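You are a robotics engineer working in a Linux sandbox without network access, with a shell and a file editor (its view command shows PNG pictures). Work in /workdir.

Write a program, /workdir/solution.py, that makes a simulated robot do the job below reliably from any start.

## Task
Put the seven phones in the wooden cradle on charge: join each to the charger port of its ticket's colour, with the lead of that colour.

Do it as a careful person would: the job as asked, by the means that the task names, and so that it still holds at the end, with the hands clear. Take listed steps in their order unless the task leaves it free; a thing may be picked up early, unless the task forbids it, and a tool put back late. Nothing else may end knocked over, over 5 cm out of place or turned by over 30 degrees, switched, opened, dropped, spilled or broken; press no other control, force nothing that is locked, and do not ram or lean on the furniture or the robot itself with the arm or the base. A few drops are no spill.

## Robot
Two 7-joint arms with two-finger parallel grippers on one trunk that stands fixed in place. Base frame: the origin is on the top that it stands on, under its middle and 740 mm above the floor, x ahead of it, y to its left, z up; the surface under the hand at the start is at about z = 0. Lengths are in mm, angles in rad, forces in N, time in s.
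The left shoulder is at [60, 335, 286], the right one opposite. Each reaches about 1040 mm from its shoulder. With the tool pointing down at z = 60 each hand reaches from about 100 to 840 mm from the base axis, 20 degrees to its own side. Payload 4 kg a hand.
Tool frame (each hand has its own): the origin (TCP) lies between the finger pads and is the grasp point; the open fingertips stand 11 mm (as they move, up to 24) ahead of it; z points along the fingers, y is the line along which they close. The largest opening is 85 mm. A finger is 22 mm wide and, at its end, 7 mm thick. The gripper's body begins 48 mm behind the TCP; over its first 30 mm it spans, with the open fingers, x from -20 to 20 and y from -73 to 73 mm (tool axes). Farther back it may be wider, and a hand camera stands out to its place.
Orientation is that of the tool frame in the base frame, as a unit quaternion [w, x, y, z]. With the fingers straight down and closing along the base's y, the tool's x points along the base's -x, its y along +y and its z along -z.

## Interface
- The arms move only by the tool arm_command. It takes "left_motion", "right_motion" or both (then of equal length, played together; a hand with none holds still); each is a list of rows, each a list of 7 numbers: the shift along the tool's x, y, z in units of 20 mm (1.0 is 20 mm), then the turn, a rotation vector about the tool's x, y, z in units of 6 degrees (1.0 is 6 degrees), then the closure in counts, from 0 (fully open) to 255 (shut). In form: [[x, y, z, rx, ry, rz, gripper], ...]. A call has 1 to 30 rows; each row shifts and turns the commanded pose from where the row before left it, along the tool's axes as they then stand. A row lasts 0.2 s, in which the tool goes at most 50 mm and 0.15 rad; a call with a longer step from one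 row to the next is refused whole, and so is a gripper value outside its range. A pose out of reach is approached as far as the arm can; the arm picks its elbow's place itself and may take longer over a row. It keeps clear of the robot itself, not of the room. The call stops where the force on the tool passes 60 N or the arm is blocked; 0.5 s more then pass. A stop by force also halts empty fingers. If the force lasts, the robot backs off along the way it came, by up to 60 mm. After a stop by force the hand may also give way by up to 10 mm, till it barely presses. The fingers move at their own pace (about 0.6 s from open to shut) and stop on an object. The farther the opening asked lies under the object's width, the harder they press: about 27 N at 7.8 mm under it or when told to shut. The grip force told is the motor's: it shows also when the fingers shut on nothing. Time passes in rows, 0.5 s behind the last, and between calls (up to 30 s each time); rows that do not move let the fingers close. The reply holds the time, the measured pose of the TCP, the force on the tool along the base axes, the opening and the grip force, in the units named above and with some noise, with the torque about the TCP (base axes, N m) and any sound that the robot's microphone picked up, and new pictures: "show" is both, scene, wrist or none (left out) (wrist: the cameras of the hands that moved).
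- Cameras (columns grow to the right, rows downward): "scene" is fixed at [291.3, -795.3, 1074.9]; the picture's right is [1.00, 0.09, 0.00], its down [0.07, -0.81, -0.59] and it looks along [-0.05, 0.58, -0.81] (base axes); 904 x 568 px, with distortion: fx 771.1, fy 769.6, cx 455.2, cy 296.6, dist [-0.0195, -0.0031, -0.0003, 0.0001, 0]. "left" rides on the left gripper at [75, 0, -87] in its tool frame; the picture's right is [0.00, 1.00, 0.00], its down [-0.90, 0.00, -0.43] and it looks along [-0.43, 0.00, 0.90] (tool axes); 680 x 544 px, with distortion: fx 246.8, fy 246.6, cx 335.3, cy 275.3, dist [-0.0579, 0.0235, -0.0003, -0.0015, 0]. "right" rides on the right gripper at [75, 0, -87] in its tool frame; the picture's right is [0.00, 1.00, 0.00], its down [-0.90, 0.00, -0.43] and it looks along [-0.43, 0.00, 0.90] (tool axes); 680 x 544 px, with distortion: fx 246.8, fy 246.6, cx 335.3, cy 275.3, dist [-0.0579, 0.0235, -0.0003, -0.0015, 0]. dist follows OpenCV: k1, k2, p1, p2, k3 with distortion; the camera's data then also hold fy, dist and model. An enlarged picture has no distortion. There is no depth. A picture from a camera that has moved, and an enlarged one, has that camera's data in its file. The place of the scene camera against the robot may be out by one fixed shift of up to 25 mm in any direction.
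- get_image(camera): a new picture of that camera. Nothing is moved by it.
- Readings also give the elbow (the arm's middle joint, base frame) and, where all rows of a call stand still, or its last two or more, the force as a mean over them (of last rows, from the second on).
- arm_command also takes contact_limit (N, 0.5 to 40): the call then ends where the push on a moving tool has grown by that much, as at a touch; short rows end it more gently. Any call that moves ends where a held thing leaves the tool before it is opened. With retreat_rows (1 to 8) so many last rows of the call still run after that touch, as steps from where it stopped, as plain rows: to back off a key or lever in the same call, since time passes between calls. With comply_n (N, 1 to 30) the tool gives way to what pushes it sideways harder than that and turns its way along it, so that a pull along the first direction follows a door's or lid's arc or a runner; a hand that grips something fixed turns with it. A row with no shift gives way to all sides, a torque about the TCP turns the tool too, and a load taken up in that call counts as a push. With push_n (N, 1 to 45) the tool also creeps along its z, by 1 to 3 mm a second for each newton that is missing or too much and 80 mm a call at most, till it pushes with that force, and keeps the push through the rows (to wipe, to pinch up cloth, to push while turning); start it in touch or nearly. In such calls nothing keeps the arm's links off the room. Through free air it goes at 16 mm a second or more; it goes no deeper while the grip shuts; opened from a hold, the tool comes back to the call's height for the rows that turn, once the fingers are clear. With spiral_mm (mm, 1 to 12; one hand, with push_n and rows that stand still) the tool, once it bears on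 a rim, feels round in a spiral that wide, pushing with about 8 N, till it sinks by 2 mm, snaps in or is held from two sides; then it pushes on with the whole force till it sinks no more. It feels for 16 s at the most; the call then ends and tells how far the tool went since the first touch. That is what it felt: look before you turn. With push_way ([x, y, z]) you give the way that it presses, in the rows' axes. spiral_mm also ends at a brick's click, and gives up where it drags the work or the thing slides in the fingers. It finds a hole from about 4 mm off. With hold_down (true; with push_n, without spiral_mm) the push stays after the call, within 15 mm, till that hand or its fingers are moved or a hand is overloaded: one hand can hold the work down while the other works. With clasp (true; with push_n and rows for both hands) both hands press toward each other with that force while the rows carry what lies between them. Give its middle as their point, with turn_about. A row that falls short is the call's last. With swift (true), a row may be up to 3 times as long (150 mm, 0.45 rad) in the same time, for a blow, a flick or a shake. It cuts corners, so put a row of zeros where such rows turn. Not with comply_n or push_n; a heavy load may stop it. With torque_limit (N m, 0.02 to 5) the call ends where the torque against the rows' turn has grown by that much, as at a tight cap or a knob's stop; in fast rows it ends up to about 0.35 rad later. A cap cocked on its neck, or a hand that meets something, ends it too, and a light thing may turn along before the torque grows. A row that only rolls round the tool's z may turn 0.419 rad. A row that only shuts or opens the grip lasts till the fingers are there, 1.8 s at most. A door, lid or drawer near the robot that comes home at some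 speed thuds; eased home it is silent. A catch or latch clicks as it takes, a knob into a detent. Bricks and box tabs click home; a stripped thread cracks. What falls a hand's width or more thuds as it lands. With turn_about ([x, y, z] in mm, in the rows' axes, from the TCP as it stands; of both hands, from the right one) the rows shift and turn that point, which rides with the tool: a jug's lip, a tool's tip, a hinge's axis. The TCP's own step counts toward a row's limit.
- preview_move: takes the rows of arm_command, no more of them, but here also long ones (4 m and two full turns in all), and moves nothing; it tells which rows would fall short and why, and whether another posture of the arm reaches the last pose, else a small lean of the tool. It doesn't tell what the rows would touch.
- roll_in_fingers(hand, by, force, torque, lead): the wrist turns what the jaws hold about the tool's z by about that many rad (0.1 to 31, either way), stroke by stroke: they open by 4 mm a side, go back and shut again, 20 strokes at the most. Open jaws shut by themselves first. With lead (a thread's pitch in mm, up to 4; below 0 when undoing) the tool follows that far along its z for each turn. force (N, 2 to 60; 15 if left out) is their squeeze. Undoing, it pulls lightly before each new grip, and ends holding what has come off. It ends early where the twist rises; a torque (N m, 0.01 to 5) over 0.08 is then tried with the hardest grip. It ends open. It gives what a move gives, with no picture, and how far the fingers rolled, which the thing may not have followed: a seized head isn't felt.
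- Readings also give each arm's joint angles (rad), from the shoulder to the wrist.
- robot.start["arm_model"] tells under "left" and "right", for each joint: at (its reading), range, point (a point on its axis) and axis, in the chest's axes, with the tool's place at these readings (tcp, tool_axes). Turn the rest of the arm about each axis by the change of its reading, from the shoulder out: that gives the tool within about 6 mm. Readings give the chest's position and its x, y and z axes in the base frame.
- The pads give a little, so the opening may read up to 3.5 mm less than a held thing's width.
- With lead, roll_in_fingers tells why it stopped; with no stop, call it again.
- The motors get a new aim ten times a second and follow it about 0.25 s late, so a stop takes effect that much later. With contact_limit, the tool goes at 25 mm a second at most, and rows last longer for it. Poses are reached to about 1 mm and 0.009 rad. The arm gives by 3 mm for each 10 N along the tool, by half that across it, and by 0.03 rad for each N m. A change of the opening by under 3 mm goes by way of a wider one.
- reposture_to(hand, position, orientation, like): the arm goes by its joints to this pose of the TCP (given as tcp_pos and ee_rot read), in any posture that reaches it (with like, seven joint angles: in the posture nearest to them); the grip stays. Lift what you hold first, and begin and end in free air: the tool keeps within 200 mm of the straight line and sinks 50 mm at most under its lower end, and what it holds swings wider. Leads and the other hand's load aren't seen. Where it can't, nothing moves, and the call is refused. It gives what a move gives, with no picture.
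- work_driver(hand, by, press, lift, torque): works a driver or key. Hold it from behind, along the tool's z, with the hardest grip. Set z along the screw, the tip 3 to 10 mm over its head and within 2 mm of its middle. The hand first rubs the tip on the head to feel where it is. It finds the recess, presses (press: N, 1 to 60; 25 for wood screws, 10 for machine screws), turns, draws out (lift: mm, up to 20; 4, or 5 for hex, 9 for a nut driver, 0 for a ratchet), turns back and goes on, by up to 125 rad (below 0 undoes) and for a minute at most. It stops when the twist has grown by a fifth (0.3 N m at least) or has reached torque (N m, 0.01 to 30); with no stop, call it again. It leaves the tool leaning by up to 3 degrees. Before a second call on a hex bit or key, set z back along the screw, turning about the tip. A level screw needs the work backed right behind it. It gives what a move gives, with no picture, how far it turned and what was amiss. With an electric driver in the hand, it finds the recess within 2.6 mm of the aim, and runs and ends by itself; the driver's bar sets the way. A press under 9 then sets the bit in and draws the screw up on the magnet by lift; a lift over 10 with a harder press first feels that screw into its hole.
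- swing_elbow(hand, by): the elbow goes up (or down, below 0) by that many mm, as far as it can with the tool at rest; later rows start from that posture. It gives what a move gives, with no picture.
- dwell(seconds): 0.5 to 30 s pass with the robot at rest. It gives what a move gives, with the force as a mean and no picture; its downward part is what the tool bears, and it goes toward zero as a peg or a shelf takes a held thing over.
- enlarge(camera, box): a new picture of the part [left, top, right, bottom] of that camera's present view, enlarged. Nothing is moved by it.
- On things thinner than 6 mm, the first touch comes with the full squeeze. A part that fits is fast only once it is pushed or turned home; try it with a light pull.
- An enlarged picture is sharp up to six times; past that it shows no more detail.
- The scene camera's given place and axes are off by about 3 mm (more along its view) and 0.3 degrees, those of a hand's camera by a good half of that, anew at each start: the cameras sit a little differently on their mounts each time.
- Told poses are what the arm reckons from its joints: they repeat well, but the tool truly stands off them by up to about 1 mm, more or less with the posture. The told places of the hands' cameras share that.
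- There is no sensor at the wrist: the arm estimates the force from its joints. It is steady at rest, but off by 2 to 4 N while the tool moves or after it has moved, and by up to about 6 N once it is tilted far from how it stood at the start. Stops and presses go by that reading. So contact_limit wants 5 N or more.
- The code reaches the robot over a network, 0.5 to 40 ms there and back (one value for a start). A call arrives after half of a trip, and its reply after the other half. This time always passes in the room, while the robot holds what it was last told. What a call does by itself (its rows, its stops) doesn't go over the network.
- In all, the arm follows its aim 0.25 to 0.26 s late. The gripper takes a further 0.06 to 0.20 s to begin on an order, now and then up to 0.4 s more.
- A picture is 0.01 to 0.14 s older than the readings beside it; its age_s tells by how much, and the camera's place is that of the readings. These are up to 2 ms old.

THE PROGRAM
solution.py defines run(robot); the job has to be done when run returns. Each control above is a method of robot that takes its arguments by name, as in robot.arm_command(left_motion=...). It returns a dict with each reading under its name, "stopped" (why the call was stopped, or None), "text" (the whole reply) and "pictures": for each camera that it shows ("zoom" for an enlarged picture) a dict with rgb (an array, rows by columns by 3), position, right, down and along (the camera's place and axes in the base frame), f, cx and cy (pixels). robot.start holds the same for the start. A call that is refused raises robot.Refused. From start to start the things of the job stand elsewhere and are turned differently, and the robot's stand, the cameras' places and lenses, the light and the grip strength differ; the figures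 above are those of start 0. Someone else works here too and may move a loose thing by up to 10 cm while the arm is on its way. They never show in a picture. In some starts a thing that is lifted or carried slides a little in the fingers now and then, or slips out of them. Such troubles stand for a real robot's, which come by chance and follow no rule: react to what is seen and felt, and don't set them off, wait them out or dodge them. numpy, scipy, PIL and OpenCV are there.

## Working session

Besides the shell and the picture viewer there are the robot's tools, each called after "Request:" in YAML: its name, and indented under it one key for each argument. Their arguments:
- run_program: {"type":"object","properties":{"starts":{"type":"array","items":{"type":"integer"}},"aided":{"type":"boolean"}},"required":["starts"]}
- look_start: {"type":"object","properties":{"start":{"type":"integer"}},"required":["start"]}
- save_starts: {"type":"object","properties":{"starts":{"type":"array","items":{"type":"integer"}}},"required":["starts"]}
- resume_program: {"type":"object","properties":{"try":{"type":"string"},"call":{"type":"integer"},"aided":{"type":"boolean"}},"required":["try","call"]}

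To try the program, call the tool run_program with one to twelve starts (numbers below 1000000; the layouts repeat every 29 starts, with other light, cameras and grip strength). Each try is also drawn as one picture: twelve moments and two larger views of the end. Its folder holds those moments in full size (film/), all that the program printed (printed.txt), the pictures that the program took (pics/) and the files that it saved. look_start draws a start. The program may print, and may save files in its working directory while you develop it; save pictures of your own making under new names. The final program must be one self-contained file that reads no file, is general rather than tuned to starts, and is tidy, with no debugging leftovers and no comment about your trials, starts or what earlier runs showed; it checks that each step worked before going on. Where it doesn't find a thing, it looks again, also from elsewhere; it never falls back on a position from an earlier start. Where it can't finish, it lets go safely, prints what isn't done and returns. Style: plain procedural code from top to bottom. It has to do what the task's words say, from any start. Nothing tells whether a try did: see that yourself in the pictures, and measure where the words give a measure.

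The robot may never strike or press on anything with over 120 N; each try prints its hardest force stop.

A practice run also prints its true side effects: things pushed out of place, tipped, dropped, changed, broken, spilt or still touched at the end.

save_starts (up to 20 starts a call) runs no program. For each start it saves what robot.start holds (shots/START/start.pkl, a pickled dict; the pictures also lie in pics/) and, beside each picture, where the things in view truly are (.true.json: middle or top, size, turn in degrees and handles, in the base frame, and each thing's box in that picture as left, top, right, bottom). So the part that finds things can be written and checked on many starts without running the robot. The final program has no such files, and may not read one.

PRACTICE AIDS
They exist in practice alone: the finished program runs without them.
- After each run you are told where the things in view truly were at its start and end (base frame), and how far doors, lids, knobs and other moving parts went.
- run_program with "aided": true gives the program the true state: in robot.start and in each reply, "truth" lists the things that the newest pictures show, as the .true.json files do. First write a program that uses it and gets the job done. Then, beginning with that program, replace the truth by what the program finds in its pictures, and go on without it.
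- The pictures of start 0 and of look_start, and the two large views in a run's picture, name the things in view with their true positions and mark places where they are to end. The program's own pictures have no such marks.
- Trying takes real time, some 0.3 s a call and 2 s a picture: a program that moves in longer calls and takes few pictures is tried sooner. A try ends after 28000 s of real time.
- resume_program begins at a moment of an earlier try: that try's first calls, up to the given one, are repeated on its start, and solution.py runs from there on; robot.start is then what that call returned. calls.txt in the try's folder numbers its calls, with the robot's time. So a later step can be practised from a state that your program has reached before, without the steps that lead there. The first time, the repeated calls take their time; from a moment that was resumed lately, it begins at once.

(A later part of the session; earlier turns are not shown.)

```bash
cd /workdir && cmp solution.py w/final_051.py && echo same && cat w/endf.py && python3 w/endf.py 052 1019 2503 7777 12345 && cp w/m.png w/m1.png && python3 w/endf.py 052 31420 55555 90210 123456 && cp w/m.png w/m2.png && python3 w/endf.py 052 271828 404042 654321 987654 && cp w/m.png w/m3.png && ls -la w/m?.png
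```

```text
same
from lib import *
# usage: endf.py RUN [starts] : the last seat picture of each of the 14 ports, one row per start (final builds)
runs=sorted(os.path.basename(r) for r in glob.glob(f'/workdir/runs/{sys.argv[1]}_start*') if len(sys.argv)<3 or r.split('start')[1] in sys.argv[2:])
rows=[]
for run in runs:
    fs=sorted(glob.glob(f'/workdir/runs/{run}/pics/*_zoom.png'),key=lambda f:-int(os.path.basename(f).split('_')[0]))
    got=[];used=0
    for f in fs:
        used+=1
        j=json.load(open(f[:-4]+'.json')); im=cv2.imread(f); h,w=im.shape[:2]
        ray=np.array(j['along'])+(w/2-j['cx'])/j['f']*np.array(j['right'])+(h/2-j['cy'])/j['f']*np.array(j['down'])
        depth=70*j['f']/w; p=np.array(j['position'])+depth*ray
        if all(np.linalg.norm(p-q)>28 for q,_ in got): got.append((p,im))
        if len(got)==14: break
    got.sort(key=lambda g:(g[0][2]>50,-g[0][1]))
    print(run,'pictures used',used,'|',open(f'/workdir/runs/{run}/printed.txt').read().count('Not done'),'not done')
    row=[]
    for p,im in got:
        im=im[::-1,::-1]; h,w=im.shape[:2]
        im=cv2.resize(im[:,w//4:3*w//4],(126,200),interpolation=cv2.INTER_AREA); row.append((255*(im/255.)**0.7).astype(np.uint8))
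    row=np.hstack(row); cv2.putText(row,run[9:],(2,16),0,0.6,(0,255,255),2); rows.append(row)
cv2.imwrite('/workdir/w/m.png',np.vstack(rows))
052_start1019 pictures used 14 | 0 not done
052_start12345 pictures used 14 | 0 not done
052_start2503 pictures used 14 | 0 not done
052_start7777 pictures used 14 | 0 not done
052_start123456 pictures used 14 | 0 not done
052_start31420 pictures used 14 | 0 not done
052_start55555 pictures used 14 | 0 not done
052_start90210 pictures used 14 | 0 not done
052_start271828 pictures used 14 | 0 not done
052_start404042 pictures used 14 | 0 not done
052_start654321 pictures used 14 | 0 not done
052_start987654 pictures used 14 | 0 not done
-rw-r--r-- 1 agent agent 1824436 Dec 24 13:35 w/m1.png
-rw-r--r-- 1 agent agent 1762499 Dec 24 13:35 w/m2.png
-rw-r--r-- 1 agent agent 1832362 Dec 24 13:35 w/m3.png
```

View /workdir/w/m1.png

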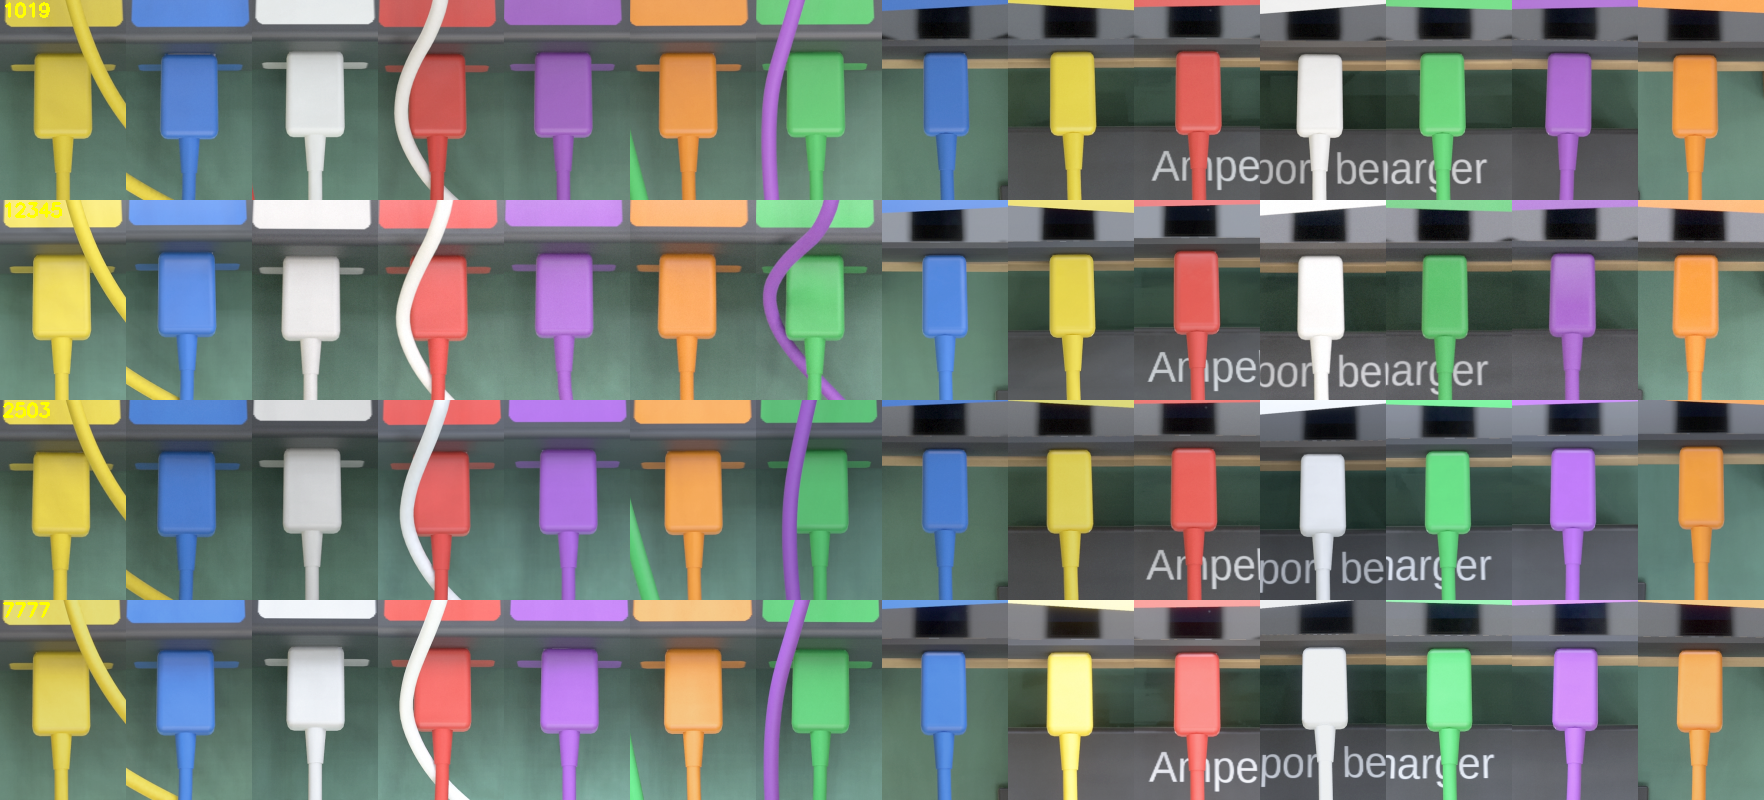

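View /workdir/w/m2.png

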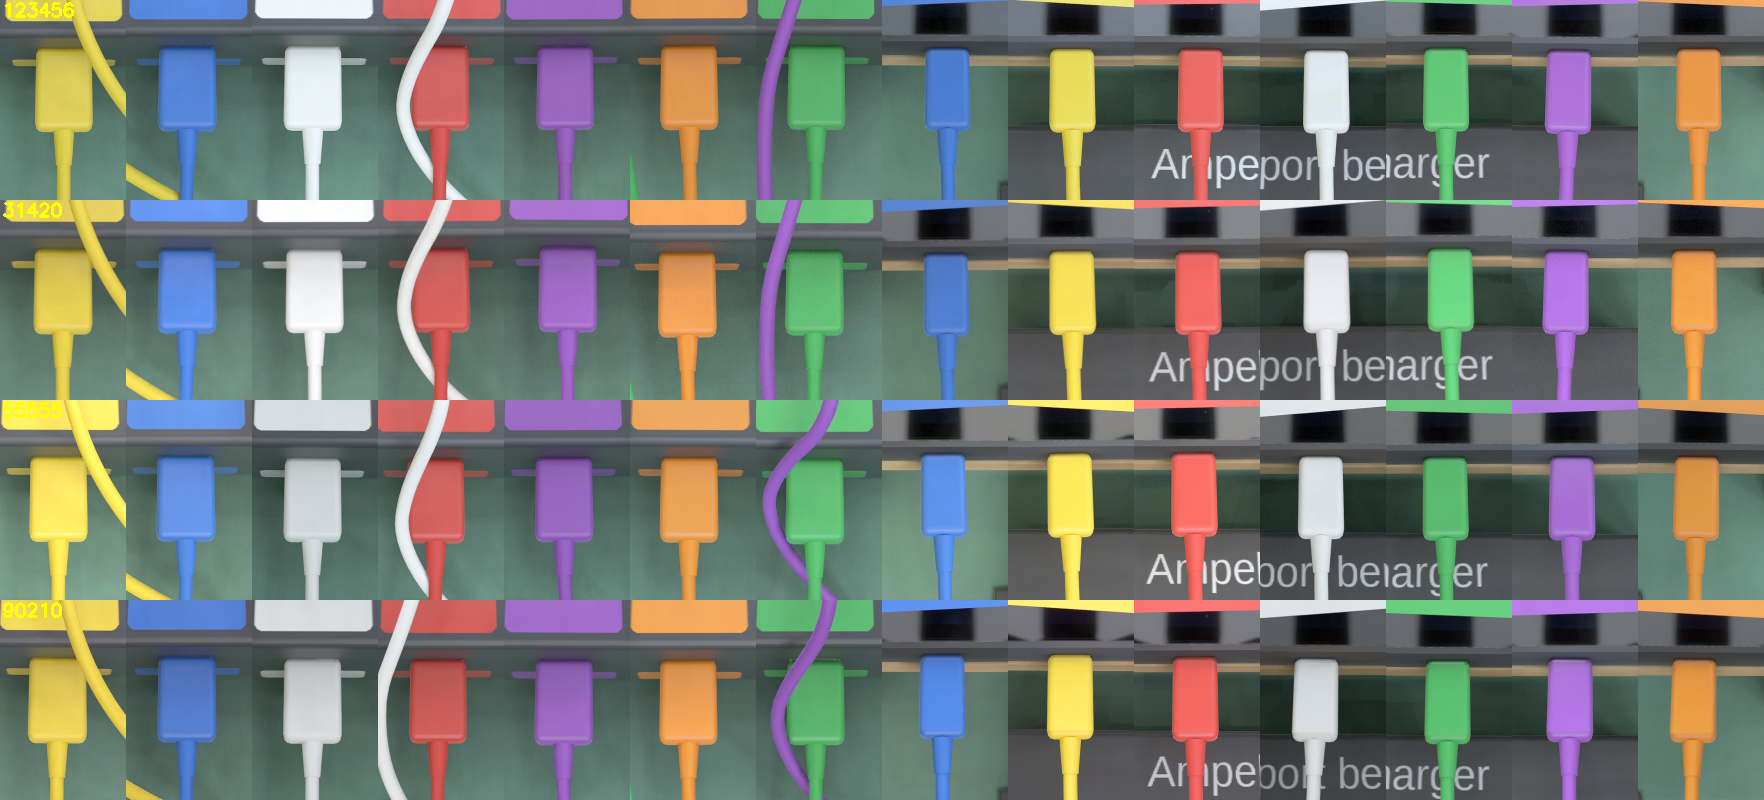

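View /workdir/w/m3.png

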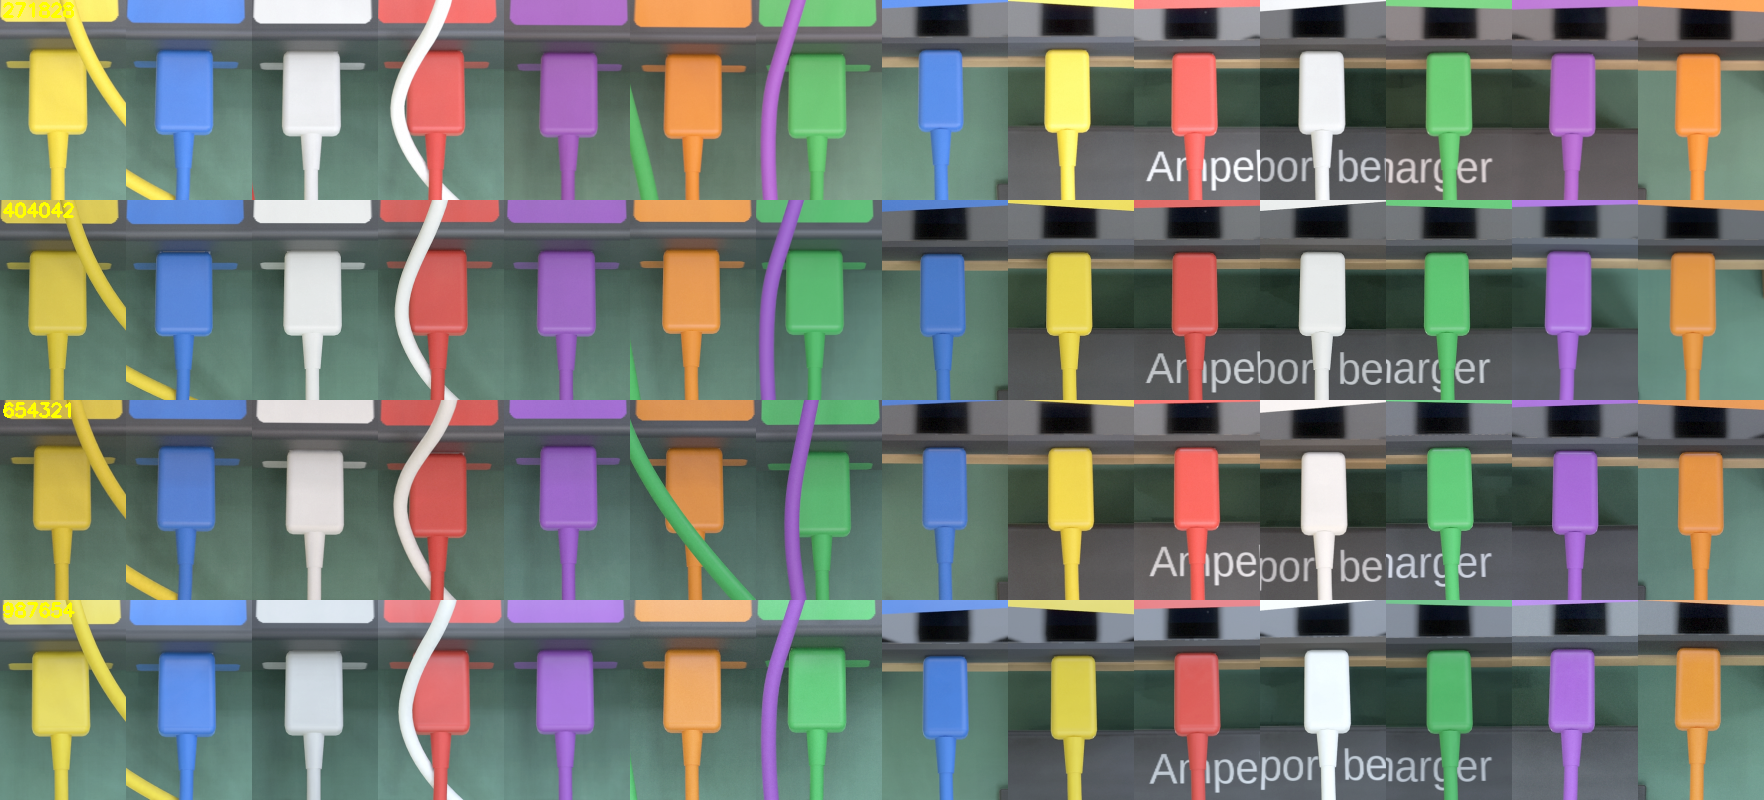

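```bash
cd /workdir && python3 -m py_compile solution.py && wc -l solution.py && grep -nE "open\(|pickle|imread|imwrite|truth|np\.load|np\.save" solution.py; grep -nE "^(import|from) " solution.py; echo ---; for r in runs/051_start* runs/052_start*; do echo "$(basename $r): $(wc -l < $r/calls.txt) calls | $(tr '\n' '|' < $r/printed.txt | cut -c1-400)"; done
```

```text
1390 solution.py
7:import itertools
8:from types import SimpleNamespace
10:import cv2
11:import numpy as np
12:from scipy.ndimage import gaussian_filter1d, label, maximum_filter, maximum_filter1d
13:from scipy.optimize import linear_sum_assignment
14:from scipy.spatial.transform import Rotation
---
051_start232: 651 calls | 
051_start233: 669 calls | 
051_start234: 599 calls | 
051_start235: 562 calls | 
051_start237: 568 calls | 
051_start239: 603 calls | 
051_start250: 565 calls | 
051_start252: 569 calls | 
051_start253: 705 calls | Setback: the grip on the blue lead missed|Setback: the grip on the blue lead missed|Setback: the grip on the blue lead missed|Setback: no plug of the yellow lead was found that can be gripped|
051_start257: 598 calls | 
051_start258: 601 calls | 
051_start282: 621 calls | 
052_start1019: 629 calls | 
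052_start12345: 573 calls | 
052_start123456: 622 calls | 
052_start2503: 600 calls | 
052_start271828: 733 calls | 
052_start31420: 575 calls | 
052_start404042: 576 calls | 
052_start55555: 602 calls | 
052_start654321: 594 calls | 
052_start7777: 568 calls | 
052_start90210: 603 calls | 
052_start987654: 630 calls | 
```

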